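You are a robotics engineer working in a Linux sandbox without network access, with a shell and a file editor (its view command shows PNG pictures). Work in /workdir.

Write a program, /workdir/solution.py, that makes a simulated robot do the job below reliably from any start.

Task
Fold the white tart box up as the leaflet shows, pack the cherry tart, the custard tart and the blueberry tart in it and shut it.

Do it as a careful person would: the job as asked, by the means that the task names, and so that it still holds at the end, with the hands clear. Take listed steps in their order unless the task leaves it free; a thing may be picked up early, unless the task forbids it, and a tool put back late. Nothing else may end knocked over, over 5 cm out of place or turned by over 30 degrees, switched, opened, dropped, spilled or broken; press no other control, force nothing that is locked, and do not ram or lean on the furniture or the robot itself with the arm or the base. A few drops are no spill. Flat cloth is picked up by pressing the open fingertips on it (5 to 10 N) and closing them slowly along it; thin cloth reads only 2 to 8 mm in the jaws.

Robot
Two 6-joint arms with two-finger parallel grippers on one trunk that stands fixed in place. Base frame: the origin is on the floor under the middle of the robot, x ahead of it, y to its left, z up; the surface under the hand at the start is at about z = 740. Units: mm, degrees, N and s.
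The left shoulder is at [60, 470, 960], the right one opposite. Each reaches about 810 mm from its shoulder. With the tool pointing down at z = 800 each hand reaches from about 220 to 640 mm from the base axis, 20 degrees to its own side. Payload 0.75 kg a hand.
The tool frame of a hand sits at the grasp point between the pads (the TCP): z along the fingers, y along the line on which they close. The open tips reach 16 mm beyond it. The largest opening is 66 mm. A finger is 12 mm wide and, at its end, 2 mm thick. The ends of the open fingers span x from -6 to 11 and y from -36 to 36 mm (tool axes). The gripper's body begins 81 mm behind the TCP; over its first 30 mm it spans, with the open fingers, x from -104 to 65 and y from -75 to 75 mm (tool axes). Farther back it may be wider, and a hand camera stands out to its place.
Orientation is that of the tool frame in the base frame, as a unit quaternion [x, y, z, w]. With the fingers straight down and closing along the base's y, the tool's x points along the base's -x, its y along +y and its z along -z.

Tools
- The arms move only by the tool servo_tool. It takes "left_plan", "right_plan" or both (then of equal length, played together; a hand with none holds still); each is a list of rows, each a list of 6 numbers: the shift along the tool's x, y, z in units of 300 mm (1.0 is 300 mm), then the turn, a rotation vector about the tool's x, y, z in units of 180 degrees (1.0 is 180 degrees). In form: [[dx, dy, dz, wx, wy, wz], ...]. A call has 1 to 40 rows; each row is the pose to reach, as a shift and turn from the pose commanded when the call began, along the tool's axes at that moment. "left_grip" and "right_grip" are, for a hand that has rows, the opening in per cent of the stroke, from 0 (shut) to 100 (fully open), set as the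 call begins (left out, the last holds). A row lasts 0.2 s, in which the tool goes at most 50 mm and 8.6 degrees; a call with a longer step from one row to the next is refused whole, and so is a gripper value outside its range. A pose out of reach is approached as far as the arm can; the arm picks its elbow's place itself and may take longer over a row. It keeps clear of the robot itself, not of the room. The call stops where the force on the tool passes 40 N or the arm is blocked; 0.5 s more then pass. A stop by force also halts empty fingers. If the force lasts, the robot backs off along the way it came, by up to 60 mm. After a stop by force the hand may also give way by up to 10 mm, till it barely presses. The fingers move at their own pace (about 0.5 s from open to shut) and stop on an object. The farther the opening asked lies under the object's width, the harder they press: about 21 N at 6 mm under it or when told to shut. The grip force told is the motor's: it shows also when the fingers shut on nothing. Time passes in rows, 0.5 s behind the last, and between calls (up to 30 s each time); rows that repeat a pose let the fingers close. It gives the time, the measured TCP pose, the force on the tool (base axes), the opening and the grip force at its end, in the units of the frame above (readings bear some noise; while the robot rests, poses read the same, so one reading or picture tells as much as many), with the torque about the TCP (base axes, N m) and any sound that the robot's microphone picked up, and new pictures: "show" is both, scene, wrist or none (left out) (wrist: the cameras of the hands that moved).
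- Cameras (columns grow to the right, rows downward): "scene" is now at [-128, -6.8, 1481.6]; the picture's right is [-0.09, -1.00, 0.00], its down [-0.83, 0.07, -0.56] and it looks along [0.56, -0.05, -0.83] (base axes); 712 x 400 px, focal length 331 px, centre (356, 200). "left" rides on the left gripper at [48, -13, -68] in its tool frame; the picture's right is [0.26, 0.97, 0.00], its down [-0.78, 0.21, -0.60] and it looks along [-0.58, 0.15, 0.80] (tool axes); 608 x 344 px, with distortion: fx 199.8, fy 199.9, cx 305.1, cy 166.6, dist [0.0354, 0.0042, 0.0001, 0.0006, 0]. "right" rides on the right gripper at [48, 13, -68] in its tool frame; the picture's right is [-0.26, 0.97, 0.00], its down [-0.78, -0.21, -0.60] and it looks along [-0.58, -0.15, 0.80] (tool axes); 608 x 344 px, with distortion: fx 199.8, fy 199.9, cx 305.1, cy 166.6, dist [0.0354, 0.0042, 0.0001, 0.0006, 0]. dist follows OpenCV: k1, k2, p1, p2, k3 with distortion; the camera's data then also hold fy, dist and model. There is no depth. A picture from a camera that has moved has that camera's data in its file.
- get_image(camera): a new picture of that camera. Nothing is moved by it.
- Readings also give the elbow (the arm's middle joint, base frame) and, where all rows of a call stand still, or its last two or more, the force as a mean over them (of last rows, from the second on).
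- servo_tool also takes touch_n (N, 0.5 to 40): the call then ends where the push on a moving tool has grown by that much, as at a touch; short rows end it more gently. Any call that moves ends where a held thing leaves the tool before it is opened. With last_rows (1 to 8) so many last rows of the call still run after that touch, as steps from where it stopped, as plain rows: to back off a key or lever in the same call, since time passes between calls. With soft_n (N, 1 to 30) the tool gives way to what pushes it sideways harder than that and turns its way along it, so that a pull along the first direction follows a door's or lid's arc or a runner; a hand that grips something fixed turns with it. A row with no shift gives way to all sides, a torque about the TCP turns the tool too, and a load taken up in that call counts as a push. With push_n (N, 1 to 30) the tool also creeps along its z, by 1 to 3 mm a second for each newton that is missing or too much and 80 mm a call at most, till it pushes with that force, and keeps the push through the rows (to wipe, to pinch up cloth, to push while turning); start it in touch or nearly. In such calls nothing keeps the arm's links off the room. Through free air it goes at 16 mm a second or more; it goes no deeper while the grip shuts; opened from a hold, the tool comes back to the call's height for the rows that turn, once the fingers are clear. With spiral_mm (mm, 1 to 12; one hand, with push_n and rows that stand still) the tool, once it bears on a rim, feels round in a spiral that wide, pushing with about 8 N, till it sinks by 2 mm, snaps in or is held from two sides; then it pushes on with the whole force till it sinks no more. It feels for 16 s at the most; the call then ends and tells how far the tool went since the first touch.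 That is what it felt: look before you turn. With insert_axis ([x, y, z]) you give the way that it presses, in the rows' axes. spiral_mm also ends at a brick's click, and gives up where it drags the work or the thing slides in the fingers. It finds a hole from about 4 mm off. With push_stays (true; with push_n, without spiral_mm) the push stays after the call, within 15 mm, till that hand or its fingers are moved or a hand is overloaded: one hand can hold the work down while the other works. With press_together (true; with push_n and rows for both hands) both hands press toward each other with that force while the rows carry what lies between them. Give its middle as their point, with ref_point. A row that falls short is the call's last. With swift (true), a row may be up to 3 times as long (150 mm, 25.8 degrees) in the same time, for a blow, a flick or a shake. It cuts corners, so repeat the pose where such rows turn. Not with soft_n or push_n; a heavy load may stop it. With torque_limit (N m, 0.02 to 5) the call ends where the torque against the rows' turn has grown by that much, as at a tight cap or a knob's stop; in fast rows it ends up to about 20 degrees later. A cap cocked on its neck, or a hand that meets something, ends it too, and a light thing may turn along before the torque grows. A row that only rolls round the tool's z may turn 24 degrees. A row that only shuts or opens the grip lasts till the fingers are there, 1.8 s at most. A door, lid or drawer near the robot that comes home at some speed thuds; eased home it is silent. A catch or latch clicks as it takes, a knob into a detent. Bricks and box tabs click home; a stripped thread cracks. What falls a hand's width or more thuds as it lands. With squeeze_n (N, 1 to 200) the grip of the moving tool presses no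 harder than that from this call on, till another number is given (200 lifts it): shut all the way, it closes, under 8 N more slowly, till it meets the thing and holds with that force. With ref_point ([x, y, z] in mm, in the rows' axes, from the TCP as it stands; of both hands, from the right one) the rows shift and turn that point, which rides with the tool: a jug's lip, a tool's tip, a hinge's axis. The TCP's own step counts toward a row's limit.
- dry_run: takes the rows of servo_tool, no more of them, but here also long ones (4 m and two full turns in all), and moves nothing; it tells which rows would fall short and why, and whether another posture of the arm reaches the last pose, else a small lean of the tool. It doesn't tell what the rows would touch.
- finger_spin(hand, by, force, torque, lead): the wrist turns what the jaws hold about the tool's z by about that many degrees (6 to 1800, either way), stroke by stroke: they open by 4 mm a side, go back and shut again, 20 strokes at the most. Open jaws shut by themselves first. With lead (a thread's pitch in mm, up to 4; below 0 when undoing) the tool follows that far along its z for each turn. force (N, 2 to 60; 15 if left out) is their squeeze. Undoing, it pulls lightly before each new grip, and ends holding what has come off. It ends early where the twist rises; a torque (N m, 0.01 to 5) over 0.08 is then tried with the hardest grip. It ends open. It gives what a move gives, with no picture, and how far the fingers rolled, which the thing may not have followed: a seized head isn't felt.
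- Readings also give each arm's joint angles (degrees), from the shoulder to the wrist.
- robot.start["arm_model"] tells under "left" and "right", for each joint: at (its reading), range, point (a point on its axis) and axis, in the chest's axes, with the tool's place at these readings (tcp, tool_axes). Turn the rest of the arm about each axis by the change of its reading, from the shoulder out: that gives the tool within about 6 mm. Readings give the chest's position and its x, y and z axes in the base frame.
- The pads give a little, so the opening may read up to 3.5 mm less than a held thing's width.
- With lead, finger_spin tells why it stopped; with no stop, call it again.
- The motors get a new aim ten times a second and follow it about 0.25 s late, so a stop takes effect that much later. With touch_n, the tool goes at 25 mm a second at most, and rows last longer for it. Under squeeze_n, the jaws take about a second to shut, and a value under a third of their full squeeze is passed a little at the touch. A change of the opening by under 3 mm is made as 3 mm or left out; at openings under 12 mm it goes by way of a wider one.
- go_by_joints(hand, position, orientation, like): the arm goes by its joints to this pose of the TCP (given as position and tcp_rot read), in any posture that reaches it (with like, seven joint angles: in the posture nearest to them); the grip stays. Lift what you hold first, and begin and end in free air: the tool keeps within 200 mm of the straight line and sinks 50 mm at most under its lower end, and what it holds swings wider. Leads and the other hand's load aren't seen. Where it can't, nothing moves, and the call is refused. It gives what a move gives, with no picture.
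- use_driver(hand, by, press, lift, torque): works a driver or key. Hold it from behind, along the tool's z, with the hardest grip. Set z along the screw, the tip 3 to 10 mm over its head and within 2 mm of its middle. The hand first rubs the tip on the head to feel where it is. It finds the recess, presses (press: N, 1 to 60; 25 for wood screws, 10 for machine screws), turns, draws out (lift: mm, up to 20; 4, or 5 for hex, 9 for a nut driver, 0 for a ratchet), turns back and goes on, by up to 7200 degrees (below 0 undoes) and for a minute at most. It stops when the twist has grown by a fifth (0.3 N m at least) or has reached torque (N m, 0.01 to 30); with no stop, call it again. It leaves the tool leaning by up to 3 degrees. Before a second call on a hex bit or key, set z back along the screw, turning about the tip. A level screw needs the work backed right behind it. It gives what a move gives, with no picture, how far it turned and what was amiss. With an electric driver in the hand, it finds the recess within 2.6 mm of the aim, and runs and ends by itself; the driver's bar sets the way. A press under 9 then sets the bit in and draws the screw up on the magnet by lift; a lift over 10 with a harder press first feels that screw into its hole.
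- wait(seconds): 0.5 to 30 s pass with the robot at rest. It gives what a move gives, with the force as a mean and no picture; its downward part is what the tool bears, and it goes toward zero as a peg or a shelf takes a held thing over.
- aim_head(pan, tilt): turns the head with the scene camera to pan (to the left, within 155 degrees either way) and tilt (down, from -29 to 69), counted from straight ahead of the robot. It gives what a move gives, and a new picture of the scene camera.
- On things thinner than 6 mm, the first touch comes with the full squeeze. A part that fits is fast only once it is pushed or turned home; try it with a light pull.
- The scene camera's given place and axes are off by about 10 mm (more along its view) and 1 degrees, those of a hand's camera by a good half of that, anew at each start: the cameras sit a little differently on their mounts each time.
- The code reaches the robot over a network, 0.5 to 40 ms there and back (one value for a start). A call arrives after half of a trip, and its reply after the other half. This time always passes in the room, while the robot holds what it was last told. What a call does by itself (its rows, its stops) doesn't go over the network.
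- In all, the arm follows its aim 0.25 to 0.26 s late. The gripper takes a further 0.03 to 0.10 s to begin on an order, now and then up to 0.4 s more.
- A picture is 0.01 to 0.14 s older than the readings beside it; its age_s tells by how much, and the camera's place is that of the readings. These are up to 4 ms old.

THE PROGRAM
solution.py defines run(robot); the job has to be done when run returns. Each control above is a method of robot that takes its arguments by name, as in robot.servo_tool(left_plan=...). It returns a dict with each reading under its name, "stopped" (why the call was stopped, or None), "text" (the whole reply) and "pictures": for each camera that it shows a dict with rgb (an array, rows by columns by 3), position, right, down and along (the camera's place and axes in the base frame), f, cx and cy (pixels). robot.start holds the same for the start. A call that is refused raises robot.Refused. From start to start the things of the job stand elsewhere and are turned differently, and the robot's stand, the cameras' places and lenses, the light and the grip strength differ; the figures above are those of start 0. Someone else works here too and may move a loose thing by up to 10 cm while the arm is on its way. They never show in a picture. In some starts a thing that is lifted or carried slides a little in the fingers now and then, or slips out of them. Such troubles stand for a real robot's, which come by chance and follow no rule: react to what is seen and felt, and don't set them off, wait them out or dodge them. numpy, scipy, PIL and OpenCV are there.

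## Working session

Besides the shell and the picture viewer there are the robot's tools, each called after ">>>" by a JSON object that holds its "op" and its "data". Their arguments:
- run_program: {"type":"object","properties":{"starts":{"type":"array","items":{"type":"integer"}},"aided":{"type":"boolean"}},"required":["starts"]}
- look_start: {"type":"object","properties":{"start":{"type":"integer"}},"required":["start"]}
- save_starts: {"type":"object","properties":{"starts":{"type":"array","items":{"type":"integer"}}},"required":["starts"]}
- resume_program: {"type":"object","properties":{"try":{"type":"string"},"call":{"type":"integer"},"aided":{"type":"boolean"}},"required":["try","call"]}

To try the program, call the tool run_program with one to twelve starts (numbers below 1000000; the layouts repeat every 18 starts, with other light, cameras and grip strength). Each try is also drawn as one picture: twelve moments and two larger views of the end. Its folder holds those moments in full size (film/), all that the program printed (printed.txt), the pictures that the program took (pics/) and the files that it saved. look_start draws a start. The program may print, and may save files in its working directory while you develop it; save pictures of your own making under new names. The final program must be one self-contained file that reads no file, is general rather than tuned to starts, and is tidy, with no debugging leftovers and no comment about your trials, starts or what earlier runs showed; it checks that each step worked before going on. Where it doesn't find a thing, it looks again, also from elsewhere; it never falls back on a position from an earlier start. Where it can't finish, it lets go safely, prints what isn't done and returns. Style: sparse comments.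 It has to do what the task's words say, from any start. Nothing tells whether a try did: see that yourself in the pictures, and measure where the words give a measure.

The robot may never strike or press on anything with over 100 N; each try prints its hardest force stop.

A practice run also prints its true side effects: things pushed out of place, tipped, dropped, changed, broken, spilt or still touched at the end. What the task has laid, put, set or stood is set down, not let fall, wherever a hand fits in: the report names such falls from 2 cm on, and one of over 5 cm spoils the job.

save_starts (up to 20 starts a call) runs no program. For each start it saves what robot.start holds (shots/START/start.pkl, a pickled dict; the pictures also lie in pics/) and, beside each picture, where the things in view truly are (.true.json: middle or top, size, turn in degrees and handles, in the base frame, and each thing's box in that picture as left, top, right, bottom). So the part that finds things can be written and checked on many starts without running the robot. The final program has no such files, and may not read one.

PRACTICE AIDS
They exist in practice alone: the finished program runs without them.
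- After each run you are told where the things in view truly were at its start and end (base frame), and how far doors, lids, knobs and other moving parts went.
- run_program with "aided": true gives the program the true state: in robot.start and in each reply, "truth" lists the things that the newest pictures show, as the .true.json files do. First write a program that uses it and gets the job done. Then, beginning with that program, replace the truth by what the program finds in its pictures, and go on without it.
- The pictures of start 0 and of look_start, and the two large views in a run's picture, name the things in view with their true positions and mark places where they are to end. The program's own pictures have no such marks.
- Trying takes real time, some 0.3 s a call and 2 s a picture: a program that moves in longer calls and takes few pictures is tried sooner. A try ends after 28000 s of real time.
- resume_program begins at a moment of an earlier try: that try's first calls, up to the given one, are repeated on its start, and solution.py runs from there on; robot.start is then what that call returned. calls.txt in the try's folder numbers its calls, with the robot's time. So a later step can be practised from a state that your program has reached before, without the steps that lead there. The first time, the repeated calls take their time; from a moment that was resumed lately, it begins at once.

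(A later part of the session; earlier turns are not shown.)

```bash
cd /workdir && cat src/a_base.py
```

```text
from contextlib import suppress
from functools import partial
from itertools import islice, product

import cv2
import numpy as np
from scipy.ndimage import map_coordinates
from scipy.optimize import least_squares
from scipy.spatial.transform import Rotation

rad, deg, norm = np.radians, np.degrees, np.linalg.norm
TABLE = 740.
SIGN = {'left': -1, 'right': 1}
OTHER = {'left': 'right', 'right': 'left'}
TIP = np.array([2.5, 0, 15.5])


class Failed(Exception):
    pass


class Stopped(Failed):
    pass


class NoRoom(Failed):
    pass


# ---------------------------------------------------------------- poses

def unit(v):
    return np.asarray(v, float) / norm(v)


def cos(a):
    return np.cos(rad(a))


def sin(a):
    return np.sin(rad(a))


def rx(a):
    return np.array([[1, 0, 0], [0, cos(a), -sin(a)], [0, sin(a), cos(a)]])


def ry(a):
    return np.array([[cos(a), 0, sin(a)], [0, 1, 0], [-sin(a), 0, cos(a)]])


def rz(a):
    return np.array([[cos(a), -sin(a), 0], [sin(a), cos(a), 0], [0, 0, 1]])


def rotv(v):
    return cv2.Rodrigues(rad(np.asarray(v, float)))[0]


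def logr(R):
    return deg(Rotation.from_matrix(R).as_rotvec())


def pose(R=np.eye(3), p=(0, 0, 0)):
    T = np.eye(4)
    T[:3, :3], T[:3, 3] = R, p
    return T


def shift(*d):
    return pose(p=d)


def inv(T):
    return pose(T[:3, :3].T, -T[:3, :3].T @ T[:3, 3])


def tf(T, P):
    return np.asarray(P, float) @ T[:3, :3].T + T[:3, 3]


def place(R, p, at=TIP):
    """The pose with orientation R whose point `at` lies at p."""
    return pose(R, np.asarray(p, float) - R @ np.asarray(at, float))


def blend(A, B, t, at=TIP):
    R = A[:3, :3] @ rotv(logr(A[:3, :3].T @ B[:3, :3]) * t)
    return place(R, tf(A, at) * (1 - t) + tf(B, at) * t, at)


def apart(A, B, at=TIP):
    return norm(tf(A, at) - tf(B, at)), norm(logr(A[:3, :3].T @ B[:3, :3]))


def flat_pose(x, y, yaw):
    return pose(rz(yaw), [x, y, TABLE])


def bearing(v):
    return deg(np.arctan2(v[1], v[0]))


def yaw_of(T):
    return bearing(T[:, 0])


def tilt_of(axis):
    return deg(np.arccos(np.clip(axis[2], -1, 1)))


def wrap(a):
    return (a + 180) % 360 - 180


DOWN = ry(180)


# ---------------------------------------------------------------- arms

Q_MIN = np.array([-175, -104, 2, -175, -105, -175])
Q_MAX = np.array([175, 70, 178, 175, 126, 175])
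STIFFNESS = np.array([.75, 3.5, 3.6, .8, 1.9, .2])  # N m per degree


def shoulder(hand):
    return np.array([60, -470. * SIGN[hand], 960])


def chain(hand, q):
    """Tool pose, and a point and the axis of each joint."""
    s, p0 = SIGN[hand], shoulder(hand)
    R1 = rz(s * q[0])
    R2 = R1 @ ry(q[1])
    R3 = R2 @ ry(q[2])
    R4 = R3 @ rz(s * q[3])
    R5 = R4 @ ry(q[4])
    R6 = R5 @ rz(s * q[5])
    p1 = p0 + R2 @ [59.55, 0, 300]
    p2 = p1 + R3[:, 2] * 300
    axes = np.array([[0, 0, s], R1[:, 1], R2[:, 1], s * R3[:, 2], R4[:, 1], s * R5[:, 2]])
    return pose(R6, p2 + R6[:, 2] * 199.8), np.array([p0, p0, p1, p2, p2, p2]), axes


def fk(hand, q):
    return chain(hand, q)[0]


def ik(hand, T):
    s = SIGN[hand]
    w = T[:3, 3] - T[:3, 2] * 199.8 - shoulder(hand)
    upper, kink = np.hypot(59.55, 300), np.arctan2(59.55, 300)
    c = (w @ w - upper ** 2 - 300 ** 2) / (600 * upper)
    if abs(c) > 1:
        return None
    bend = np.arccos(c)
    rise = np.arctan2(np.hypot(w[0], w[1]), w[2]) - np.arctan2(300 * np.sin(bend), upper + 300 * c)
    q1, q2, q3 = deg([np.arctan2(w[1], w[0]), rise - kink, bend + kink])
    M = (rz(q1) @ ry(q2 + q3)).T @ T[:3, :3]
    q4, q5, q6 = deg([np.arctan2(M[1, 2], M[0, 2]), np.arccos(np.clip(M[2, 2], -1, 1)),
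                      np.arctan2(M[2, 1], -M[2, 0])])
    return np.array([s * q1, q2, q3, s * q4, q5, s * q6])


def refine(hand, q, goal):
    """The joint angles near q that give a pose."""
    for _ in range(2):
        T, P, A = chain(hand, q)
        J = np.r_[np.cross(A, T[:3, 3] - P).T, A.T * 100]
        miss = np.r_[goal[:3, 3] - T[:3, 3], 100 * rad(logr(goal[:3, :3] @ T[:3, :3].T))]
        q = q + deg(np.linalg.solve(J.T @ J + np.eye(6) * 100, J.T @ miss))
    return q


def joint_margin(hand, T):
    q = ik(hand, T)
    return -99 if q is None else min((q - Q_MIN).min(), (Q_MAX - q).min())


def gravity_torque(hand, q):
    T, P, A = chain(hand, q)
    masses = ((P[0] + P[2]) / 2, .8, 1), ((P[2] + P[3]) / 2, .8, 2), (tf(T, [-8, 0, -130]), .9, 5)
    return sum(m * (np.arange(6) <= last) * (A * np.cross(p - P, [0, 0, -.00981])).sum(1)
               for p, m, last in masses)


def read_pose(reply, hand):
    return pose(Rotation.from_quat(reply[hand + '_tcp_rot']).as_matrix(), reply[hand + '_position'])


class Arm:
    """One arm: where it truly is, and what to command so that it gets to a goal."""

    def __init__(self, hand):
        self.hand = hand
        self.cal = np.zeros(18)  # joint offsets, sag per N m, camera mount
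        # A joint trails its command by a constant, by its weight, and by friction.
        self.lag = np.c_[np.zeros(6), [0, .05, 0, 0, 0, 0], [.15, .5, .45, .15, .4, .25], [0, .04, .04, 0, 0, 0]]
        spread = ([.05, 0, .1, 0], [.2, .05, .2, .03], [.2, .08, .2, .05], [.1, .3, .1, 0], [.1, .3, .2, 0],
                  [.1, 0, .1, 0])
        self.lag_cov = np.array([np.diag(np.square(s)) for s in spread])
        self.sense = np.zeros(6)
        self.load, self.press, self.trim = np.zeros(6), 0, 0
        self.command = self.goal = None

    def read(self, reply):
        self.q = refine(self.hand, np.delete(reply[self.hand + '_joint angles'], 2), read_pose(reply, self.hand))
        if reply.get('stopped'):
            self.command = read_pose(reply, self.hand)
        self.width, self.grip_force = reply[self.hand + '_gripper_width'], reply[self.hand + '_finger_force']
        self.force = np.array(reply.get(self.hand + '_mean force', reply[self.hand + '_force']))

    def error(self, q, cal=None):
        cal = self.cal if cal is None else cal
        return cal[:6] + cal[6:12] * gravity_torque(self.hand, q)

    @property
    def pose(self):
        return fk(self.hand, self.q + self.error(self.q))

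    def solve(self, T):
        q = ik(self.hand, T)
        if q is None:
            raise Failed('a pose is out of reach')
        return q - self.error(q)

    def lag_terms(self, q):
        G = gravity_torque(self.hand, q)
        return np.c_[np.ones(6), G, -self.sense, -self.sense * abs(G)]

    def give(self, q, load):
        """How far the joints yield to a force (load[:3]) exerted at a tool point (load[3:])."""
        T, P, A = chain(self.hand, q)
        return np.cross(A, tf(T, load[3:]) - P) @ load[:3] / 1000 / STIFFNESS

    def downward(self, q, strain):
        """The downward force that a strain of the joints amounts to."""
        T, P, A = chain(self.hand, q)
        J = np.r_[np.cross(A, T[:3, 3] - P).T / 1000, A.T * .1]
        return -np.linalg.solve(J @ J.T + np.eye(6) * 1e-4, J @ (strain * STIFFNESS))[2]

    def commands(self, path, load, free):
        """Poses to command along a path, and the joints that end up sliding."""
        pressing = load[:3].any()
        loaded = pressing or self.load[:3].any()
        last = self.q if free else self.solve(self.goal)
        run, out = np.zeros(6), []
        for i, T in enumerate(path):
            q = self.solve(T)
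            step, last, t = q - last, q, (i + 1) / len(path)
            self.sense = np.clip(self.sense * (.5 if pressing else .8) + step / (.1 if loaded else .07), -1, 1)
            run = np.where(run * step > 0, run + step, step)
            lag = self.lag_terms(q) * self.lag
            give = self.give(q, self.load) * (1 - t) + self.give(q, load) * t
            if pressing:
                # What is added against friction must neither lift the hand off nor trip the force stop.
                press, added = self.downward(q, give), -self.downward(q, lag[:, 2:].sum(1))
                excess = added - np.clip(added, -.15 * press, max(0, min(.25 * press, 27 - press)))
                give += self.give(q, np.r_[0, 0, excess, load[3:]])
            out.append(fk(self.hand, q - lag.sum(1) + give))
        self.goal, self.load = path[-1], load
        lesson = abs(run) > .6, self.lag_terms(q), q - lag.sum(1)
        if not pressing:
            # Left on, what is added against friction would make the joints creep past the goal.
            out += [out[-1], fk(self.hand, q - lag[:, :2].sum(1))]
            self.sense = np.zeros(6)
        return out, lesson

    def learn(self, sliding, terms, commanded):
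        seen = self.q - commanded
        for j in np.flatnonzero(sliding):
            P, h = self.lag_cov[j], terms[j]
            gain = P @ h / (h @ P @ h + .01)
            self.lag[j] += gain * np.clip(seen[j] - h @ self.lag[j], -.6, .6)
            P += np.diag([.0005, 0, .0005, 0]) - np.outer(gain, h @ P)


def divide(start, path, step, turn, at=TIP, least=1):
    out = []
    for T in path:
        far, angle = apart(start, T, at)
        n = int(max(least, np.ceil(far / step - 1e-6), np.ceil(angle / turn - 1e-6)))
        out += [blend(start, T, (i + 1) / n, at) for i in range(n)]
        start = T
    return out


class Mover:
    def __init__(self, robot):
        self.robot = robot
        self.arm = {hand: Arm(hand) for hand in SIGN}
        self.clicks = 0
        self.take(robot.start)

    def take(self, reply):
        self.clicks += str(reply.get('heard')).count('click')
        for arm in self.arm.values():
            arm.read(reply)
        return reply

    def anchor(self):
        """Make the commanded poses known by commanding the present ones; a stop leaves them some mm off."""
        for hand, arm in self.arm.items():
            T = arm.command = fk(hand, arm.q)
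            with suppress(self.robot.Refused):
                self.take(self.robot.go_by_joints(hand=hand, position=T[:3, 3].tolist(),
                                                  orientation=Rotation.from_matrix(T[:3, :3]).as_quat().tolist(),
                                                  like=np.insert(arm.q, 2, 0).tolist()))

    def press_again(self, hand):
        """A stop ends the push of both hands."""
        if self.arm[hand].press:
            self.go(hand, self.arm[hand].goal)

    def wait(self, seconds):
        if self.take(self.robot.wait(seconds=seconds))['stopped']:
            self.anchor()
            for hand in SIGN:
                self.press_again(hand)

    def go(self, hand, *path, step=25, turn=6, rows=1, hold=0, free=True, grip=None, press=None, at=TIP,
           push=(0, 0), carrying=False, **options):
        """Lead the hand through true poses; press is a downward force at the tool point `at`."""
        arm = self.arm[hand]
        if press and arm.press:
            felt = norm(arm.force)
            arm.trim = .8 * arm.trim + np.clip(felt, .85 * arm.press, 30) - felt
            arm.trim = np.clip(arm.trim, -.6 * press, .3 * press)
        elif press is not None:
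            arm.trim = 0
        if press is not None:
            arm.press = press
        load = arm.load if press is None else np.r_[push, -press - arm.trim, at]
        free = free and not load[:3].any() and not arm.load[:3].any()
        if press:
            rows = max(rows, int(abs(arm.solve(path[-1]) - arm.solve(arm.goal)).max() / 5 / len(path)))
        commands, lesson = arm.commands(divide(arm.goal, path, step, turn, least=rows), load, free)
        plan = divide(arm.command, commands, 48, 8.3, at=(0, 0, 0)) + commands[-1:] * hold
        if grip is not None:
            options[hand + '_grip'] = float(np.clip(grip / .66, 0, 100))
        while plan:
            part, plan = plan[:40], plan[40:]
            steps = [inv(arm.command) @ T for T in part]
            options[hand + '_plan'] = [(D[:3, 3] / 300).tolist() + (logr(D[:3, :3]) / 180).tolist() for D in steps]
            reply, arm.command = self.robot.servo_tool(**options), part[-1]
            self.take(reply)
            if reply['stopped'] or 'out of reach' in reply['text']:
                self.anchor()
                if carrying or 'left the tool' not in (reply['stopped'] or ''):
                    arm.goal, arm.load, arm.press = arm.pose, np.zeros(6), 0
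                    self.press_again(OTHER[hand])
                    raise Stopped('the %s hand was stopped (%s)' % (hand, reply['stopped'] or 'out of reach'))
                self.press_again(OTHER[hand])
                nearest = np.argmin([sum(apart(arm.command, T)) for T in part])
                plan = divide(arm.command, part[nearest:] + plan, 48, 8.3, at=(0, 0, 0))
        if free and norm(arm.force) < 4:
            arm.learn(*lesson)

    def miss(self, hand, at=TIP):
        arm = self.arm[hand]
        return tf(arm.pose, at) - tf(arm.goal, at)

    def settle(self, hand, tolerance=.8):
        for _ in range(3):
            if norm(self.miss(hand)) > tolerance:
                self.go(hand, self.arm[hand].goal)

    def insist(self, hand, at=TIP, limit=12, tolerance=1.):
        """Push on until a tool point is where it should be, against what resists it."""
        arm = self.arm[hand]
        goal, extra = arm.goal, np.zeros(3)
        for _ in range(4):
            miss = tf(goal, at) - tf(arm.pose, at)
            if norm(miss) < tolerance or norm(extra) > limit - .1:
                break
            extra += miss
            extra *= min(1, limit / norm(extra))
            self.go(hand, shift(*extra) @ goal, free=False, rows=2)

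    def rise(self, hand, height, **options):
        """Go up, and toward the shoulder as far as the arm's reach asks for."""
        T = self.arm[hand].goal
        inward, up = unit(shoulder(hand)[:2] - T[:2, 3]), max(0, TABLE + height - tf(T, TIP)[2])
        for back in (0, 5, 10, 20, 35):
            above = shift(*inward * back, up) @ T
            if joint_margin(hand, above) > 0 and ik(hand, above)[2] > 22:
                break
        self.go(hand, above, **options)


# ---------------------------------------------------------------- clearance

def hand_blocks(hand, width):
    """The gripper as blocks (low corner, high corner) in the tool frame."""
    w, y = width / 2, 13 * SIGN[hand]
    blocks = [[(-37, -75, -108), (17, 75, -78)], [(-40, -35, -215), (30, 35, -108)],
              [(17, y - 22, -110), (65, y + 22, -66)], [(-118, -25, -145), (-37, 25, -95)]]
    for back, front, half, thick in ((0, 15.5, 7, 5), (-16, 0, 13, 11), (-36, -16, 20, 18), (-78, -36, 28, 26)):
        blocks += [[(-half, w, back), (half, w + thick, front)], [(-half, -w - thick, back), (half, -w, front)]]
    return np.array(blocks, float)


GRID = np.stack(np.meshgrid(*[[0, .5, 1]] * 3), -1).reshape(-1, 1, 3)
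DECK = np.array([[(-400, -605, 0), (185, 605, 833)]], float)


def block_points(blocks):
    return (blocks[:, 0] + GRID * (blocks[:, 1] - blocks[:, 0])).reshape(-1, 3)


def block_gap(blocks, points):
    outside = np.maximum(blocks[:, None, 0] - points, points - blocks[:, None, 1])
    return (norm(np.maximum(outside, 0), axis=-1) + np.minimum(outside.max(-1), 0)).min()


def forearm(hand, T):
    _, P, _ = chain(hand, ik(hand, T))
    return np.linspace(P[2], P[3], 8)
```

```bash
cd /workdir && cat src/b_box.py src/d_plan.py
```

```text
# ---------------------------------------------------------------- the box

# Blank frame: origin under the middle of the base, x to the front wall, y to the far side.
CARD = 3.


def mirrored(half):
    half = np.array(half, float)
    return np.vstack([half, half[::-1] * [1, -1]])


def make_panels():
    """name: (parent, crease frame with y outward, outline on the flat blank)"""
    def crease(x, y, outward):
        return pose(rz(outward - 90), [x, y, CARD / 2])

    panels = {
        'base': (None, None, mirrored([(89.1, 84), (-89, 84)])),
        'front': ('base', crease(89.1, 0, 0), mirrored([(142.3, 85.2), (89.1, 85.2)])),
        'top': ('front', crease(142.3, 0, 0), mirrored([(149, 81.3), (142.3, 81.3)])),
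        'inner': ('top', crease(149, 0, 0),
                  mirrored([(200, 27), (203, 30), (203, 61), (200, 64), (200, 78.6), (149, 81.3)])),
        'back': ('base', crease(-89, 0, 180), mirrored([(-89, 84), (-142, 84)])),
        'lid': ('back', crease(-142, 0, 180), mirrored([(-142, 79.4), (-310.4, 79.4)])),
        'flap': ('lid', crease(-310.4, 0, 180), mirrored([(-310.4, 75), (-356, 63.5)]))}
    side = np.array([(86.3, 84), (86.3, 137.2), (-86.3, 137.2), (-86.3, 84)])
    ear = np.array([(85.7, 87), (145.7, 87), (145.7, 125.3), (125.5, 135.1), (85.7, 135.1)])
    wing = np.array([(-148.5, 79.4), (-150, 87), (-158, 99.5), (-174, 112), (-197.5, 124.7), (-286.5, 124.7),
                     (-304, 79.4)])
    for name, s in (('near', -1), ('far', 1)):
        panels[name + ' side'] = ('base', crease(0, 84 * s, 90 * s), (side * [1, s])[::s])
        panels[name + ' wing'] = ('lid', crease(-242, 79.4 * s, 90 * s), (wing * [1, s])[::s])
        for end, e in (('front', 1), ('back', -1)):
            panels['%s %s ear' % (name, end)] = (name + ' side', crease(85.7 * e, 111 * s, 90 - 90 * e),
                                                 (ear * [e, s])[::e * s])
    return panels


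PANELS = make_panels()
CREASES = list(PANELS)[1:]
LOCKED = {'front': 90., 'top': 81., 'inner': 98., 'near side': 90., 'far side': 90., 'near front ear': 90.,
          'far front ear': 90.}


def length_of(name):
    _, crease, outline = PANELS[name]
    return tf(inv(crease), np.c_[outline, np.zeros(len(outline))])[:, 1].max()


def along_outline(outline, spacing):
    return np.vstack([np.linspace(a, b, int(norm(b - a) / spacing) + 1, endpoint=False)
                      for a, b in zip(outline, np.roll(outline, -1, 0))])


RIMS = {name: along_outline(np.c_[p[2], np.full(len(p[2]), CARD / 2)], 12) for name, p in PANELS.items()}


class Box:
    def __init__(self, base, angle=()):
        self.base = base
        self.angle = dict.fromkeys(CREASES, 0.)
        self.angle.update(angle)

    def slack(self):
        """By how much each crease may have moved by itself."""
        locked = self.angle['inner'] > 85
        return np.array([.01 if abs(a) < 1 or locked and name in LOCKED else 2. for name, a in self.angle.items()])

    def frames(self):
        """For each panel, the pose that takes it from the flat blank to the room."""
        out = {'base': self.base}
        for name in CREASES:
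            parent, crease, _ = PANELS[name]
            out[name] = out[parent] @ crease @ pose(rx(self.angle[name])) @ inv(crease)
        return out

    def crease(self, name):
        return self.frames()[PANELS[name][0]] @ PANELS[name][1]

    def corners(self):
        return [tf(F, np.c_[PANELS[name][2], np.full(len(PANELS[name][2]), CARD / 2)])
                for name, F in self.frames().items()]

    def rims(self, but=()):
        return np.vstack([tf(F, RIMS[name]) for name, F in self.frames().items() if name not in but])


def span(name, low, high):
    return [{name: angle} for angle in np.arange(low, high + 1, 4.)]


# ---------------------------------------------------------------- moving about

OPEN = 66.
PARK = {hand: place(DOWN, [300, -440 * SIGN[hand], 950]) for hand in SIGN}
ASIDE = {'left': place(rz(50) @ DOWN, [210, 650, 1030]), 'right': PARK['right']}


def best(choices, rate):
    """The first choice with room enough, else the roomiest, and its room."""
    found = None, -np.inf
    for choice in choices:
        room = rate(choice)
        if room > found[1]:
            found = choice, room
        if room >= 0:
            break
    return found


def need(found):
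    choice, room = found
    if room < -27:
        raise NoRoom('a hand finds no room for its work')
    return choice


class Planner(Mover):
    def __init__(self, robot):
        super().__init__(robot)
        self.box, self.room, self.tarts = None, Room(), {}
        self.alone = False

    def things(self, but):
        """Points on what stands about and is not to be touched."""
        P = [CRUST + [*centre, TABLE + 11] for kind, centre in self.tarts.items() if not (kind in but or self.alone)]
        P = np.vstack(P + [[[0, 0, 1e4]]] + ([self.box.rims(but)] if self.box else []))
        return P[P[:, 2] > TABLE + 8]

    def ease(self, hand, path, width=OPEN, touching=()):
        """How much room the tightest pose of a path leaves; under 0 it is too tight."""
        joints = [ik(hand, T) for T in path]
        if any(q is None for q in joints) or abs(np.diff(joints + joints[-1:], axis=0)).max() > 150:
            return -999
        limit = min(min((q - Q_MIN).min(), (Q_MAX - q).min(), q[4] - 8, q[2] - 20) for q in joints)
        if limit < 1:
            return limit - 100
        other = self.arm[OTHER[hand]]
        own, theirs = hand_blocks(hand, width), hand_blocks(other.hand, other.width)
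        points, their_points = block_points(own), tf(other.goal, block_points(theirs))
        their_arm, things = forearm(other.hand, other.goal), self.things(touching)
        room = [4 * (limit - 7)]
        for T in path:
            back, there = inv(T), tf(T, points)
            room += [block_gap(DECK, there) - 25, norm((there - shoulder(hand))[:, :2], axis=1).min() - 95,
                     tf(T, block_points(own[:4]))[:, 2].min() - TABLE - 5,
                     2 * (block_gap(own, tf(back, things)) - 8), self.room.gap(there) - 20]
            if apart(T, other.goal)[0] < 500 and not self.alone:
                room += [block_gap(own, tf(back, their_points)) - 30, block_gap(own, tf(back, their_arm)) - 65,
                         block_gap(theirs, tf(inv(other.goal), there)) - 30,
                         block_gap(theirs, tf(inv(other.goal), forearm(hand, T))) - 65]
        return min(room)

    def swing(self, hand, T, **options):
        """Go to T through free air, by way of the hand's own side or from higher up if need be."""
        start = self.arm[hand].goal
        home = tf(PARK[hand], TIP)

        def leg(A, B):
            a, b = ik(hand, A), ik(hand, B)
            if a is None or b is None:
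                return [B]
            n = int(max(abs(b - a).max() / 7, apart(A, B)[0] / 40)) + 1
            return [place(fk(hand, q)[:3, :3], p) for q, p in
                    zip(np.linspace(a, b, n + 1)[1:], np.linspace(tf(A, TIP), tf(B, TIP), n + 1)[1:])]

        def drawn_back(A, share, up):
            p, q = tf(A, TIP), ik(hand, A)
            p = p + (home - p) * share + [0, 0, up]
            turn = bearing(p - shoulder(hand)) - SIGN[hand] * q[0]
            return place(rz(turn) @ A[:3, :3], p)

        if ik(hand, T) is None:
            raise Failed('a pose is out of reach')
        routes = [[]] + [[drawn_back(start, s, up), drawn_back(T, s, up)]
                         for s, up in ((.2, 0), (.25, 20), (0, 70), (.5, 30), (1, 0), (.3, 130))]
        paths = [sum((leg(A, B) for A, B in zip([start] + route, route + [T])), []) for route in routes]
        ends = min(0, self.ease(hand, [start]), self.ease(hand, [T]))
        path = need(best(paths, lambda path: self.ease(hand, path[:-1] or path) - max(ends, -40)))
        self.go(hand, *path, step=45, turn=8, **options)

    def parked(self, hand):
        return apart(self.arm[hand].goal, PARK[hand])[0] < 5

    def park(self, hand):
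        if not self.parked(hand):
            self.rise(hand, 100)
            self.swing(hand, PARK[hand], grip=OPEN, squeeze_n=200)

    def hover(self, hand, T, height=100, **options):
        self.rise(hand, height, carrying=options.get('carrying', False))
        self.swing(hand, shift(0, 0, TABLE + height - tf(T, TIP)[2]) @ T, **options)

    def retreat(self, hand):
        """Let go of whatever the hand presses or holds, back it out and park it."""
        arm = self.arm[hand]
        if arm.press:
            self.go(hand, shift(0, 0, 4) @ arm.goal, press=0, rows=3)
        if arm.grip_force > 2 and arm.width > .8:
            self.go(hand, arm.goal, grip=arm.width + 16, squeeze_n=200, hold=2, free=False)
        if not self.parked(hand) and block_gap(hand_blocks(hand, arm.width), tf(inv(arm.goal), self.things(()))) < 30:
            backs = [arm.goal @ shift(0, 0, -far) for far in (60 + 60 * norm(arm.goal[:2, 2]), 50, 25, 0)]
            self.go(hand, best(backs, lambda T: joint_margin(hand, T) - 1)[0])
        self.park(hand)

    def clear_hands(self):
        for attempt in range(3):
            try:
                for hand in sorted(SIGN, key=lambda hand: self.arm[hand].press):
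                    self.retreat(hand)
                return
            except Stopped as trouble:
                print('clear the hands: %s' % trouble)
        raise Failed('the hands do not come clear')


# ---------------------------------------------------------------- looking

class Looker(Planner):
    def __init__(self, robot):
        super().__init__(robot)
        self.calibration = Calibration(self.arm, robot.start)
        self.axes, self.unsure, self.surveys = {}, set(TARTS), 0

    def view(self, name, slack=None):
        picture = self.robot.get_image(camera=name)['pictures'][name]
        camera = self.calibration.camera(name, self.calibration.joints(name, picture))
        return View(picture, camera, slack or ((.5, .04) if name == 'scene' else (.5, .15)))

    def find_blank(self):
        """Find the flat box, with the hands out of the way; gives the view that shows it."""
        for hand in SIGN:
            self.swing(hand, ASIDE[hand], grip=OPEN)
        for pan in (0, 25, -25):
            self.robot.aim_head(pan=pan, tilt=56)
            view, box = self.view('scene', (10, 1)), Box(flat_pose(420, 80, 0))
            box.base = search(box, view, 400, range(0, 360, 5))
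            if fit(box, [view], np.r_[30, 30, 10, box.slack()], (8, 6, 4, 3, 2, 2))[1] > .5:
                self.box = box
                return view
        raise Failed('the flat box is not found')

    def map_room(self, view, box):
        view.camera = self.calibration.camera('scene', told_pose(view.lens))
        box.base = search(box, view, 60, range(-6, 7, 2))
        self.room = Room()
        self.room.add_table(view, box)
        self.room.add_leaflet(view, box)

    def get_bearings(self):
        self.anchor()
        for arm in self.arm.values():
            arm.goal = arm.pose
        view = self.find_blank()
        blank = Box(self.box.base)
        self.map_room(view, blank)
        self.survey(8)
        self.map_room(view, blank)
        self.find_tarts()

    def sight(self, name):
        """Add a picture of the box to the calibration, if the box is plain in it."""
        view, box = self.view(name, (15, 3)), Box(self.box.base, self.box.angle)
        view.camera = box.base @ inv(search(box, view, 70, range(-12, 13, 3))) @ view.camera
        told, share = fit(box, [view], np.r_[[.001] * 3, box.slack()], (16, 12, 8, 4, 3, 2, 2)[2 * (name == 'scene'):])
        if share > .5:
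            self.calibration.add(name, view, box, told)

    def viewpoints(self, hand, count, targets=None):
        """Poses that show some points, or the box, to a hand's camera from postures as unlike as can be."""
        if targets is None:
            targets = [P for P in tf(self.box.base, [[70, 0, 0], [-50, 0, 0], [-170, 0, 0]]) if P[0] > 290]
        leans = [(0, 0)] + [(lean, way) for lean in (22, 42) for way in range(0, 360, 60)]
        poses = [place(rz(way) @ ry(lean) @ rz(spin - way) @ DOWN, target, [-20, 0, distance])
                 for target in targets for lean, way in leans for spin in range(0, 360, 45) for distance in (140, 240)]
        poses = [T for T in poses
                 if joint_margin(hand, T) > 10 and (abs(ik(hand, T)[3:] - [0, 75, 0]) < [70, 50, 140]).all()]
        postures = np.reshape([ik(hand, T) for T in poses], (-1, 6)) * [2, 2, 2, 1.5, 2, 1]
        chosen, unlike = [], norm(postures - postures.sum(0) / max(1, len(poses)), axis=1) + 500
        while len(chosen) < count and unlike.max(initial=0) > 0:
            i = unlike.argmax()
            unlike[i] = 0
            if self.ease(hand, [poses[i], shift(0, 0, -30) @ poses[i]]) >= 0:
                chosen.append(poses[i])
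                unlike = np.minimum(unlike, norm(postures - postures[i], axis=1))
        return sorted(chosen, key=lambda T: ik(hand, T)[5])

    def tour(self, hand, count, targets=None):
        """Lead a hand round its viewpoints, leaving out those that it can't get to."""
        for T in self.viewpoints(hand, count, targets):
            try:
                self.swing(hand, T, grip=OPEN)
            except Failed:
                continue
            yield

    def survey(self, count):
        """Calibrate both arms and the head on the box where it lies."""
        calibration = self.calibration
        self.clear_hands()
        for hand in SIGN:
            for _ in range(3):
                before = len(calibration.sights)
                calibration.places.append([*self.box.base[:2, 3], yaw_of(self.box.base)])
                self.sight('scene')
                calibration.solve()
                start = self.box.base = flat_pose(*calibration.places[-1])
                for _ in self.tour(hand, count):
                    self.sight(hand)
                self.park(hand)
                self.look()
                if apart(start, self.box.base, (0, 0, 0))[0] < 15 and len(calibration.sights) > before + 3:
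                    break
                del calibration.sights[before:], calibration.places[-1]
            else:
                raise Failed('the %s camera does not make out the box' % hand)
            calibration.solve()
            self.box.base = flat_pose(*calibration.places[-1])
        for hand, arm in self.arm.items():
            arm.goal = arm.pose
            self.go(hand, PARK[hand])
        self.room.add_table(self.look()[0], self.box)
        self.surveys += 1

    def follow(self, start, views, guesses):
        box, cameras = Box(start, self.box.angle), [view.camera for view in views]
        fit(box, views, np.r_[10, 10, 3, box.slack() / 20], (5, 3))
        for some in guesses:
            scan(box, views, some)
        loose = [any(name in some[0] for some in guesses) for name in CREASES]
        share = fit(box, views, np.r_[10, 10, 3, np.where(loose, 5, box.slack())], (3, 2, 2))[1]
        for view, camera in zip(views, cameras):
            view.camera = camera
        return share, box

    def packed(self, kind):
        """Whether a tart stands in the box, by itself and where the wings and the flap come down clear of it."""
        x, y, _ = tf(inv(self.box.base), [*self.tarts[kind], TABLE])
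        free = all(norm(self.tarts[kind] - centre) > 45 for other, centre in self.tarts.items() if other != kind)
        standing = kind not in self.unsure and self.axes[kind][2] > .9
        return self.box.angle['back'] > 25 and standing and free and -62 < x < 49 and abs(y) < 50

    def box_at(self, base):
        """Take a new place of the box; what is packed in it goes along."""
        move = base @ inv(self.box.base)
        self.tarts.update({kind: tf(move, [*self.tarts[kind], TABLE])[:2] for kind in filter(self.packed, self.tarts)})
        self.box.base = base

    def look(self, *guesses):
        """Bring the model of the box up to date. Each argument lists the states that some creases may be in."""
        for attempt in range(3):
            near = [hand for hand, arm in self.arm.items() if not (self.parked(hand) or arm.press)]
            views = [self.view(name) for name in ['scene'] + near]
            found = [self.follow(self.box.base, views, guesses)]
            if found[0][0] < .55:
                found.append(self.follow(search(self.box, views[0], 150, range(-40, 41, 4)), views, guesses))
            share, box = max(found, key=lambda fitted: fitted[0])
            if share > .4:
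                self.box.angle = box.angle
                self.box_at(box.base)
                return views
            self.clear_hands()
            for T in self.viewpoints('right', attempt):
                self.swing('right', T)
        raise Failed('the box is lost from sight')

    def approach(self, hand, T, height=100, **options):
        """Hover over a pose in the box's frame and look again; gives that pose in the room."""
        start = self.box.base
        self.hover(hand, start @ T, height, squeeze_n=200, **options)
        above = self.arm[hand].goal
        self.look()
        if apart(start @ T, self.box.base @ T)[0] > 10 or self.arm[hand].goal is not above:
            raise Failed('the box has moved')
        return self.box.base @ T

    def note_tarts(self, camera, kinds, grid=Grid((500, 0), 540, 2.5)):
        """Take the places of some tarts from a picture. One that has fallen over shows no filling, so it is told
        by being the one that is missed, and only from nearby."""
        def allowed(spot):
            return (self.room.support(spot) > -45 and self.room.gap([*spot, TABLE]) > 0
                    and all(norm(spot - centre) > 30 for kind, centre in self.tarts.items() if kind not in kinds))

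        found, fallen = {}, []
        for clear, tart, colour in find_tarts(self.view(camera), grid, allowed):
            if upright(tart) and clear > .2:
                found.setdefault(kind_of(colour), tart)
            elif clear > .3 and camera != 'scene':
                fallen.append(tart)
        for kind in self.unsure & set(self.tarts) - set(found):
            found.update((kind, tart) for tart in fallen[::-1] if norm(tart[:2, 3] - self.tarts[kind]) < 250)
        for kind in set(kinds) & set(found):
            if kind in self.unsure or norm(found[kind][:2, 3] - self.tarts[kind]) > 12:
                self.tarts[kind], self.axes[kind] = found[kind][:2, 3], found[kind][:3, 2]
                self.unsure = self.unsure - {kind}

    def check_tart(self, hand, kind):
        """Look at a tart from the hand that is above it."""
        self.unsure.add(kind)
        self.note_tarts(hand, [kind], Grid(self.tarts[kind], 140, 2))

    def find_tarts(self):
        """Look where the tarts are, and search from nearer for those whose place is in doubt."""
        self.clear_hands()
        self.note_tarts('scene', TARTS)
        last = [[*self.tarts[kind], TABLE] for kind in self.unsure if kind in self.tarts]
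        anywhere = [[x, y, TABLE] for x in (350, 550) for y in (-300, 0, 300)]
        for (count, targets), hand in product(((2, last), (6, anywhere)), SIGN):
            if self.unsure:
                for _ in self.tour(hand, count, targets):
                    self.note_tarts(hand, self.unsure)
                    if not self.unsure:
                        break
                self.park(hand)
        if self.unsure:
            raise Failed('the %s tart is not found' % ' and the '.join(self.unsure))
```

```bash
cd /workdir && cat src/c_see.py
```

```text
# ---------------------------------------------------------------- pictures

def told_pose(picture):
    u, _, vt = np.linalg.svd(np.c_[picture['right'], picture['down'], picture['along']])
    return pose(u @ vt, picture['position'])


def nudge(x):
    return pose(rotv(x[3:]), x[:3])


def disc(radius):
    return cv2.getStructuringElement(cv2.MORPH_ELLIPSE, (2 * radius + 1,) * 2)


class View:
    """A picture and the pose of its camera, which is known within `slack` (mm, degrees)."""

    def __init__(self, picture, camera, slack):
        self.lens, self.camera, self.slack = picture, camera, np.repeat(slack, 3)
        rgb = cv2.GaussianBlur(np.float32(picture['rgb']), (0, 0), .6)
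        total = rgb.sum(2) + 10
        tint, green = (rgb[..., 2] - rgb[..., 0]) / total, rgb[..., 1] / total - 1 / 3
        pale = (abs(tint + .025) < .07) & (abs(green) < .025)
        level = np.percentile(np.append(total[pale], 500), 93)
        self.rgb = rgb / np.median(np.vstack([rgb[pale & (total > .85 * level)], [level / 3] * 3]), 0)
        light = self.rgb.mean(2)
        self.tint = (self.rgb[..., 2] - self.rgb[..., 0]) / (3 * light + .05)
        self.table = (self.tint > .07) & (light > .2)
        dark = np.uint8((light < .42) & ~self.table)
        size = 1 if picture['f'] > 220 else 3
        self.hidden = cv2.dilate(cv2.morphologyEx(dark, cv2.MORPH_OPEN, disc(size)), disc(2)) > 0
        self.card = (light > .42) & (abs(self.tint) < .06)
        self.floor = (self.tint < -.06) & (light > .2)

    def project(self, P):
        Q, lens = tf(inv(self.camera), P), self.lens
        x, y = np.moveaxis(Q[..., :2] / np.maximum(Q[..., 2:], 1), -1, 0)
        k1, k2, p1, p2, k3 = lens.get('dist', np.zeros(5))
        r2 = np.minimum(x * x + y * y, 9)
        d = 1 + r2 * (k1 + r2 * (k2 + r2 * k3))
        x, y = x * d + 2 * p1 * x * y + p2 * (r2 + 2 * x * x), y * d + p1 * (r2 + 2 * y * y) + 2 * p2 * x * y
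        return np.stack([lens['f'] * x + lens['cx'], lens.get('fy', lens['f']) * y + lens['cy']], -1) - .5

    def sample(self, image, u, outside=0):
        return map_coordinates(np.float32(image), [u[..., 1], u[..., 0]], order=1, cval=outside)

    def overhead(self, image, grid, z=CARD):
        """An image redrawn as seen from above, for things at height z."""
        u = np.float32(self.project(np.dstack([grid.points, np.full(grid.shape, TABLE + z)])))
        return cv2.remap(np.float32(image), u[..., 0], u[..., 1], cv2.INTER_LINEAR)


class Grid:
    """Square cells on the table."""

    def __init__(self, centre, half, cell):
        steps = np.arange(-int(half / cell), int(half / cell) + 1) * cell
        self.points = np.stack(np.meshgrid(steps, steps), -1) + np.asarray(centre, float)[:2]
        self.shape, self.cell = self.points.shape[:2], cell

    def index(self, P):
        return (np.asarray(P)[..., :2] - self.points[0, 0]) / self.cell

    def paint(self, polygons):
        mask = np.zeros(self.shape, np.uint8)
        for P in polygons:
            cv2.fillPoly(mask, [np.int32(self.index(P) * 16)], 1, shift=4)
        return mask

    def distance(self, mask):
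        """How far each cell lies outside a mask; negative inside."""
        outside, inside = (cv2.distanceTransform(np.uint8(m), cv2.DIST_L2, 5) for m in (mask == 0, mask > 0))
        return np.clip(outside - inside, -999, 999) * self.cell

    def read(self, field, P):
        i = self.index(np.reshape(P, (-1, np.shape(P)[-1])))
        return map_coordinates(field, [i[:, 1], i[:, 0]], order=1, mode='nearest')


# ---------------------------------------------------------------- seeing the box

def make_marks():
    """Points along all panel rims: panel, place, outward direction, and whether the rim is a cut edge."""
    marks = []
    for i, (name, (_, _, outline)) in enumerate(PANELS.items()):
        creases = [c for n, (parent, c, _) in PANELS.items() if c is not None and name in (n, parent)]
        for a, b in zip(outline, np.roll(outline, -1, 0)):
            out = unit([a[1] - b[1], b[0] - a[0], 0]) * -np.sign(cv2.contourArea(np.float32(outline), True))
            cut = not any(abs(tf(inv(c), [[*a, 0], [*b, 0]])[:, 1]).max() < 1 for c in creases)
            n = int(norm(b - a) / 6)
            marks += [(i, *(a + (b - a) * (k + .5) / n), CARD / 2, *out, cut) for k in range(n)]
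    marks = np.array(marks)
    return marks[:, 0].astype(int), marks[:, 1:4], marks[:, 4:7], marks[:, 7] > 0


def make_borders(outline):
    """Lines (a, b, c) round a panel, with a x + b y + c positive outside."""
    hull = cv2.convexHull(np.float32(outline))[:, 0]
    out = np.array([unit(d[::-1] * [1, -1]) for d in np.roll(hull, -1, 0) - hull])
    return np.c_[out, -(out * hull).sum(1)]


def hangs_on(name, crease):
    return name is not None and (name == crease or hangs_on(PANELS[name][0], crease))


MARK_PANEL, MARK_PLACE, MARK_OUT, MARK_CUT = make_marks()
BORDERS = [make_borders(p[2]) for p in PANELS.values()]
MOVES = np.array([[hangs_on(name, crease) for crease in CREASES] for name in PANELS])


def first_hit(frames, eye, P, own):
    """How far beyond P the rays from the eye first meet a panel other than their own."""
    ray = P - eye
    length, hit = norm(ray, axis=1), np.full(len(P), np.inf)
    for i, (F, border) in enumerate(zip(frames, BORDERS)):
        e, d = tf(inv(F), eye), ray @ F[:3, :3]
        t = (CARD / 2 - e[2]) / (d[:, 2] + 1e-9)
        inside = ((e[:2] + t[:, None] * d[:, :2]) @ border[:, :2].T + border[:, 2]).max(1) < .5
        hit = np.where(inside & (t > 0) & (own != i), np.minimum(hit, (t - 1) * length), hit)
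    return hit


class Edges:
    """The rims that a view should show of a box, and how much of an edge there is at offsets across them."""

    def __init__(self, view, box, reach):
        frames, eye = np.array(list(box.frames().values())), view.camera[:3, 3]
        F = frames[MARK_PANEL]
        middle = np.einsum('nij,nj->ni', F[:, :3, :3], MARK_PLACE) + F[:, :3, 3]
        out = np.einsum('nij,nj->ni', F[:, :3, :3], MARK_OUT)
        face = F[:, :3, 2] * np.sign(((eye - middle) * F[:, :3, 2]).sum(1))[:, None] * CARD / 2
        P = middle + face
        u = view.project(P)
        slope = np.stack([view.project(P + d) - u for d in np.eye(3)], 1)
        along = np.einsum('ni,nij->nj', np.cross(out, face), slope)
        across = along[:, ::-1] * [1, -1] / (norm(along, axis=1, keepdims=True) + 1e-9)
        across *= np.sign(np.einsum('ni,nij,nj->n', out, slope, across))[:, None]
        slope = np.einsum('nij,nj->ni', slope, across)
        scale = norm(slope, axis=1) + 1e-9
        cut = np.maximum(-2 * (face * slope).sum(1), 0) * MARK_CUT
        way = slope / scale[:, None] ** 2
        behind = first_hit(frames, eye, P + way * (cut + 2)[:, None], MARK_PANEL)
        on_card = behind < np.inf
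        seen = ((first_hit(frames, eye, P, MARK_PANEL) > -4) & (MARK_CUT | ~on_card) & (behind > 7)
                & (tf(inv(view.camera), P)[:, 2] > 30) & (view.sample(view.hidden, u, 1) < .5))
        self.panel, self.points, self.slope = MARK_PANEL[seen], P[seen], slope[seen]
        self.weight = np.minimum(norm(along, axis=1)[seen], 1) ** .5
        self.offsets = np.arange(-reach, reach + .1, .5)
        u, across, cut, on_card = u[seen, None], across[seen, None], cut[seen, None], on_card[seen, None]

        def at(image, offset, outside=0):
            return view.sample(image, u + across * (self.offsets + offset)[..., None], outside)

        red = view.rgb[..., 0]
        step = at(red, -1) - at(red, 1)
        line = np.minimum(at(red, -1.5), at(red, cut + 1.5)) - at(red, cut / 2)
        shade = abs(at(red, cut / 2 - 1) - at(red, cut / 2 + 1)) * (cut < 1.6) * np.where(cut > .4, .6, 1)
        clear = (at(view.hidden, -1, 1) + at(view.hidden, cut + 1, 1) < .5) * (1 - at(view.table, -2.5))
        ground = np.maximum(at(view.table, cut + 2.5), .8 * at(view.floor, cut + 2.5))
        self.strength = clear * np.where(on_card, np.maximum(line * (cut > .4), shade) / .12, step / .25 * ground)
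        self.outline = ~on_card[:, 0]
        self.astray = at(view.table, -2.5)[:, len(self.offsets) // 2]
        self.spills = at(view.card, cut + 2.5)[:, len(self.offsets) // 2] * self.outline

    def score(self):
        return self.weight @ (np.clip(self.strength.max(1), 0, 1) - .3 - .7 * self.astray - .4 * self.spills)

    def nearest(self):
        """The offset of the best edge across each rim point, and the weight that it deserves."""
        s, rows = self.strength, np.arange(len(self.points))
        k = (np.minimum(s, 1 + s / 4) * (1 - .4 * (self.offsets / self.offsets[-1]) ** 2))[:, 1:-1].argmax(1) + 1
        before, peak, after = s[rows, k - 1], s[rows, k], s[rows, k + 1]
        offset = self.offsets[k] + np.clip(.25 * (before - after) / np.minimum(before - 2 * peak + after, -1e-6),
                                           -.5, .5)
        good = (peak > .35) & (np.minimum(before, after) > .4 * peak)
        return offset, good * np.minimum(peak, 1) * self.weight * np.where(self.outline, 1, .6)


def fit(box, views, slack, reaches=(4, 3, 2, 2)):
    """Move the box, its creases and the cameras, each within its slack, until the rims lie on the pictures' edges.
    Gives what the pictures tell about these (an information matrix), and the share of the rims that were found."""
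    slack = np.concatenate([slack] + [view.slack for view in views])
    moved, first = np.zeros(len(slack)), 3 + len(CREASES)
    for reach in reaches:
        rows, offsets, weights, expected = [], [], [], 1e-9
        creases = np.array([box.crease(name) for name in CREASES])
        for i, view in enumerate(views):
            edges = Edges(view, box, reach)
            g, P, C = edges.slope, edges.points, view.camera
            J = np.zeros((len(P), len(slack)))
            J[:, :2], J[:, 2] = g[:, :2], rad(np.cross(P - box.base[:3, 3], g)[:, 2])
            turns = np.cross(creases[:, :3, 0], P[:, None] - creases[:, :3, 3])
            J[:, 3:first] = rad((turns * g[:, None]).sum(2)) * MOVES[edges.panel]
            J[:, first + 6 * i:first + 6 * i + 6] = -np.c_[g @ C[:3, :3], rad(np.cross(P - C[:3, 3], g) @ C[:3, :3])]
            offset, weight = edges.nearest()
            rows.append(J), offsets.append(offset), weights.append(weight)
            expected += (edges.weight * np.where(edges.outline, 1, .6)).sum()
        J, offsets, weights = np.vstack(rows), np.concatenate(offsets), np.concatenate(weights)
        x = np.zeros(len(slack))
        for spread in np.geomspace(reach / 2, max(.6, reach / 6), 5):
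            w = weights / (1 + ((offsets - J @ x) / spread) ** 2) / max(1, reach / 4) ** 2
            told = J.T @ (J * w[:, None])
            x = np.linalg.solve(told + np.diag(slack ** -2.), J.T @ (w * offsets) - moved / slack ** 2)
        moved += x
        box.base = shift(x[0], x[1], 0) @ box.base @ pose(rz(x[2]))
        for name, turn in zip(CREASES, x[3:]):
            box.angle[name] += turn
        for view, change in zip(views, x[first:].reshape(-1, 6)):
            view.camera = view.camera @ nudge(change)
    return told, weights @ (abs(offsets - J @ x) < 1) / expected


class Hidden(dict):
    """A guess that puts a panel out of sight, where it can't score with edges."""


def scan(box, views, guesses):
    """Set some creases to the guess that suits the pictures best."""
    def score(guess):
        shape = Box(box.base, {**box.angle, **guess})
        edges = [Edges(view, shape, 1 if view.lens['f'] > 220 else 2.5) for view in views]
        return sum(some.score() for some in edges) + 11 * isinstance(guess, Hidden)

    box.angle.update(max(guesses, key=score))


def search(box, view, radius, turns):
    """The pose, within a radius and some turns, at which the box's silhouette suits the picture best."""
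    cell, eye, start = 4, view.camera[:3, 3], box.base
    near, wide = Grid(start[:3, 3], 440, cell), Grid(start[:3, 3], 440 + radius, cell)
    contrast = view.overhead(1. * view.card - view.table, wide)
    found = []
    for turn in turns:
        box.base = start @ pose(rz(turn))
        shadows = [eye + (P - eye) * (eye[2] - TABLE - CARD) / np.maximum(eye[2] - P[:, 2:], 30)
                   for P in box.corners()]
        distance = near.distance(near.paint(shadows))
        match = cv2.matchTemplate(contrast, np.float32(-np.sign(distance) * (abs(distance) < 22)), cv2.TM_CCORR)
        _, score, _, index = cv2.minMaxLoc(match)
        found.append((score, turn, *(np.array(index) - len(match) // 2) * cell))
    box.base = start
    _, turn, x, y = max(found)
    return shift(x, y, 0) @ start @ pose(rz(turn))


# ---------------------------------------------------------------- seeing the table and the tarts

class Room:
    """The table top, and the leaflet that stands on it."""

    def __init__(self):
        self.grid = Grid((500, 50), 800, 5)
        self.outline = np.zeros((0, 2))
        self.obstacle, self.lean = np.full(self.grid.shape, 999.), np.zeros(3)

    def seen(self, view, image):
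        return np.uint8(view.overhead(image, self.grid, 0) > .5) * (self.grid.points[..., 0] > 235)

    def add_table(self, view, box):
        grid = self.grid
        blank = grid.distance(grid.paint(box.corners()))
        blue = cv2.morphologyEx(self.seen(view, view.table), cv2.MORPH_OPEN, disc(3))
        labels = cv2.connectedComponents(np.uint8(blue | (blank < 25)))[1]
        joined = grid.points[(labels == labels.flat[blank.argmin()]) & (blue > 0)]
        self.outline = cv2.convexHull(np.float32(np.vstack([joined, box.base[:2, 3], self.outline])))[:, 0]
        self.edge = -grid.distance(grid.paint([self.outline]))

    def add_leaflet(self, view, box):
        grid = self.grid
        free = (self.edge > 0) & (grid.distance(grid.paint(box.corners())) > 12)
        other = cv2.morphologyEx(free * self.seen(view, ~view.table & ~view.hidden), cv2.MORPH_CLOSE, disc(1))
        other = cv2.morphologyEx(other, cv2.MORPH_OPEN, disc(8))
        if other.any():
            ways = np.array([[cos(a), sin(a), 0] for a in range(-80, 81, 2)])
            depths = grid.points[other > 0] @ ways[:, :2].T
            self.lean = .4 * ways[(depths < depths.min(0) + 15).sum(0).argmax()]
            self.obstacle = grid.distance(other)

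    def support(self, P):
        """How far the outermost of some points is from the table's edge."""
        return self.grid.read(self.edge, P).min()

    def gap(self, P):
        """How near some points come to the leaflet, which leans back from its foot."""
        P = np.reshape(P, (-1, 3))
        height = P[:, 2] - TABLE
        return np.maximum(self.grid.read(self.obstacle, P - height[:, None] * self.lean), height - 275).min()


TARTS = ('cherry', 'custard', 'blueberry')
UP = np.array([0, 0, 1.])
CIRCLE = np.array([[cos(a), sin(a), 0] for a in range(0, 360, 15)])
CRUST = 23.5 * CIRCLE + 6.5 * UP  # from the middle of the tart
CUP = np.vstack([19 * CIRCLE - 11 * UP, 22 * CIRCLE + 3 * UP])
# A tart stands, lies on its side, or lies upside down.
LIES = ([pose(p=11 * UP)] + [pose(rz(way) @ ry(66), 22 * UP) for way in range(0, 360, 15)] + [pose(ry(180), 11 * UP)])


def upright(tart):
    return tart[2, 2] > .9


def crust_pattern(eye, tart, cell):
    """How a tart shows in an image redrawn from above: weights on its crust, and on what is round it."""
    grid = Grid(tart[:3, 3], 60, cell)

    def outside(points):
        P = tf(tart, points)
        shadow = eye + (P - eye) * (eye[2] - TABLE - 18) / (eye[2] - P[:, 2:])
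        return grid.distance(grid.paint([cv2.convexHull(np.float32(shadow[:, :2]))[:, 0]]))

    distance = outside(CRUST)
    crust, around = (np.float32(np.clip(1 - abs(distance - middle) / 5, 0, 1)) for middle in (0, 9))
    if tf(inv(tart), eye)[2] < 0:
        cup = outside(CUP)
        return crust * (cup > 0), np.maximum(around, cup < -3)
    return crust, around


def likeliest_lie(view, warm, spot):
    """The pose of a tart near a spot that accounts for most crust, and how clear that crust is."""
    patch, guesses = view.overhead(warm, Grid(spot, 96, 1.5), 18), []
    for lie in LIES:
        crust, around = crust_pattern(view.camera[:3, 3], shift(*spot, TABLE) @ lie, 1.5)
        match = cv2.matchTemplate(patch, crust - .6 * around, cv2.TM_CCORR)
        _, total, _, index = cv2.minMaxLoc(match)
        tart = shift(*spot + (np.array(index) - len(match) // 2) * 1.5, TABLE) @ lie
        guesses.append(((total - .12 * crust.sum()) * (1.2 if upright(lie) else 1), tart, total / (crust.sum() + 1)))
    return max(guesses, key=lambda guess: guess[0])[1:]


def find_tarts(view, grid, allowed):
    """Things with a rim of crust, the clearest first: (how clear, pose, colour of the filling)."""
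    warm, eye = np.clip((view.rgb[..., 0] - view.rgb[..., 2] - .03) / .22, 0, 1), view.camera[:3, 3]
    crust, around = crust_pattern(eye, shift(*eye[:2], TABLE) @ LIES[0], grid.cell)
    rings = cv2.filter2D(view.overhead(warm, grid, 18), -1, crust / crust.sum() - around / around.sum(),
                         borderType=cv2.BORDER_CONSTANT)
    peaks = (rings > .05) & (rings == cv2.dilate(rings, disc(int(30 / grid.cell))))
    found = []
    for spot in islice(filter(allowed, grid.points[peaks][np.argsort(-rings[peaks])]), 10):
        tart, clear = likeliest_lie(view, warm, spot)
        filling = view.project(tf(tart, np.vstack([radius * CIRCLE + 8 * UP for radius in (6, 10, 14)])))
        if all(apart(tart, other, (0, 0, 0))[0] > 35 for _, other, _ in found):
            found.append((clear, tart, [np.median(view.sample(view.rgb[..., i], filling)) for i in range(3)]))
    return sorted(found, key=lambda tart: -tart[0])


def kind_of(colour):
    _, green, blue = np.divide(colour, sum(colour) + 1e-6)
    return 'blueberry' if blue > .31 else 'custard' if green > .31 else 'cherry'


# ---------------------------------------------------------------- calibration

class Calibration:
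    """Where the arms and cameras truly are, reckoned from their sights of the box."""
    ARM = np.r_[2, .7, .7, 3, 2, 2, [.2] * 6, 3.5, 3.5, 6, [.5] * 3]
    HEAD = np.array([10, 10, 18, 1, 1, 1.])

    def __init__(self, arms, start):
        self.arms, self.head = arms, np.zeros(6)
        self.mounts = {hand: inv(read_pose(start, hand)) @ told_pose(start['pictures'][hand]) for hand in arms}
        self.places, self.sights = [], []

    def joints(self, name, picture):
        if name == 'scene':
            return told_pose(picture)
        return refine(name, self.arms[name].q, told_pose(picture) @ inv(self.mounts[name]))

    def camera(self, name, joints):
        if name == 'scene':
            return joints @ nudge(self.head)
        arm = self.arms[name]
        return fk(name, joints + arm.error(joints)) @ self.mounts[name] @ nudge(arm.cal[12:])

    def add(self, name, view, box, told):
        doubt = np.linalg.inv(told + np.diag(np.r_[[1e6] * 3, box.slack() ** -2., [1e-4] * 3, [1e-2] * 3]))[-6:, -6:]
        doubt += np.diag(np.repeat([.5, .12] if name in self.arms else [.3, .02], 3) ** 2)
        self.sights.append((name, self.joints(name, view.lens), len(self.places) - 1, inv(view.camera) @ box.base,
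                            np.linalg.cholesky(np.linalg.inv(doubt)).T))

    def solve(self):
        spread = np.r_[self.ARM, self.ARM, self.HEAD]

        def misses(x):
            self.arms['left'].cal, self.arms['right'].cal, self.head = x[:18], x[18:36], x[36:42]
            self.places = list(x[42:].reshape(-1, 3))
            out = [x[:42] / spread, (x - start)[42:] / 1e3]
            for name, joints, k, seen, weight in self.sights:
                D = seen @ inv(flat_pose(*self.places[k])) @ self.camera(name, joints)
                miss = weight @ np.r_[D[:3, 3], deg(cv2.Rodrigues(D[:3, :3])[0][:, 0])]
                out.append(miss / (1 + miss @ miss / 20) ** .25)
            return np.concatenate(out)

        start = np.concatenate([self.arms['left'].cal, self.arms['right'].cal, self.head, *self.places])
        misses(least_squares(misses, start, method='lm', xtol=1e-5, ftol=1e-4).x)
```

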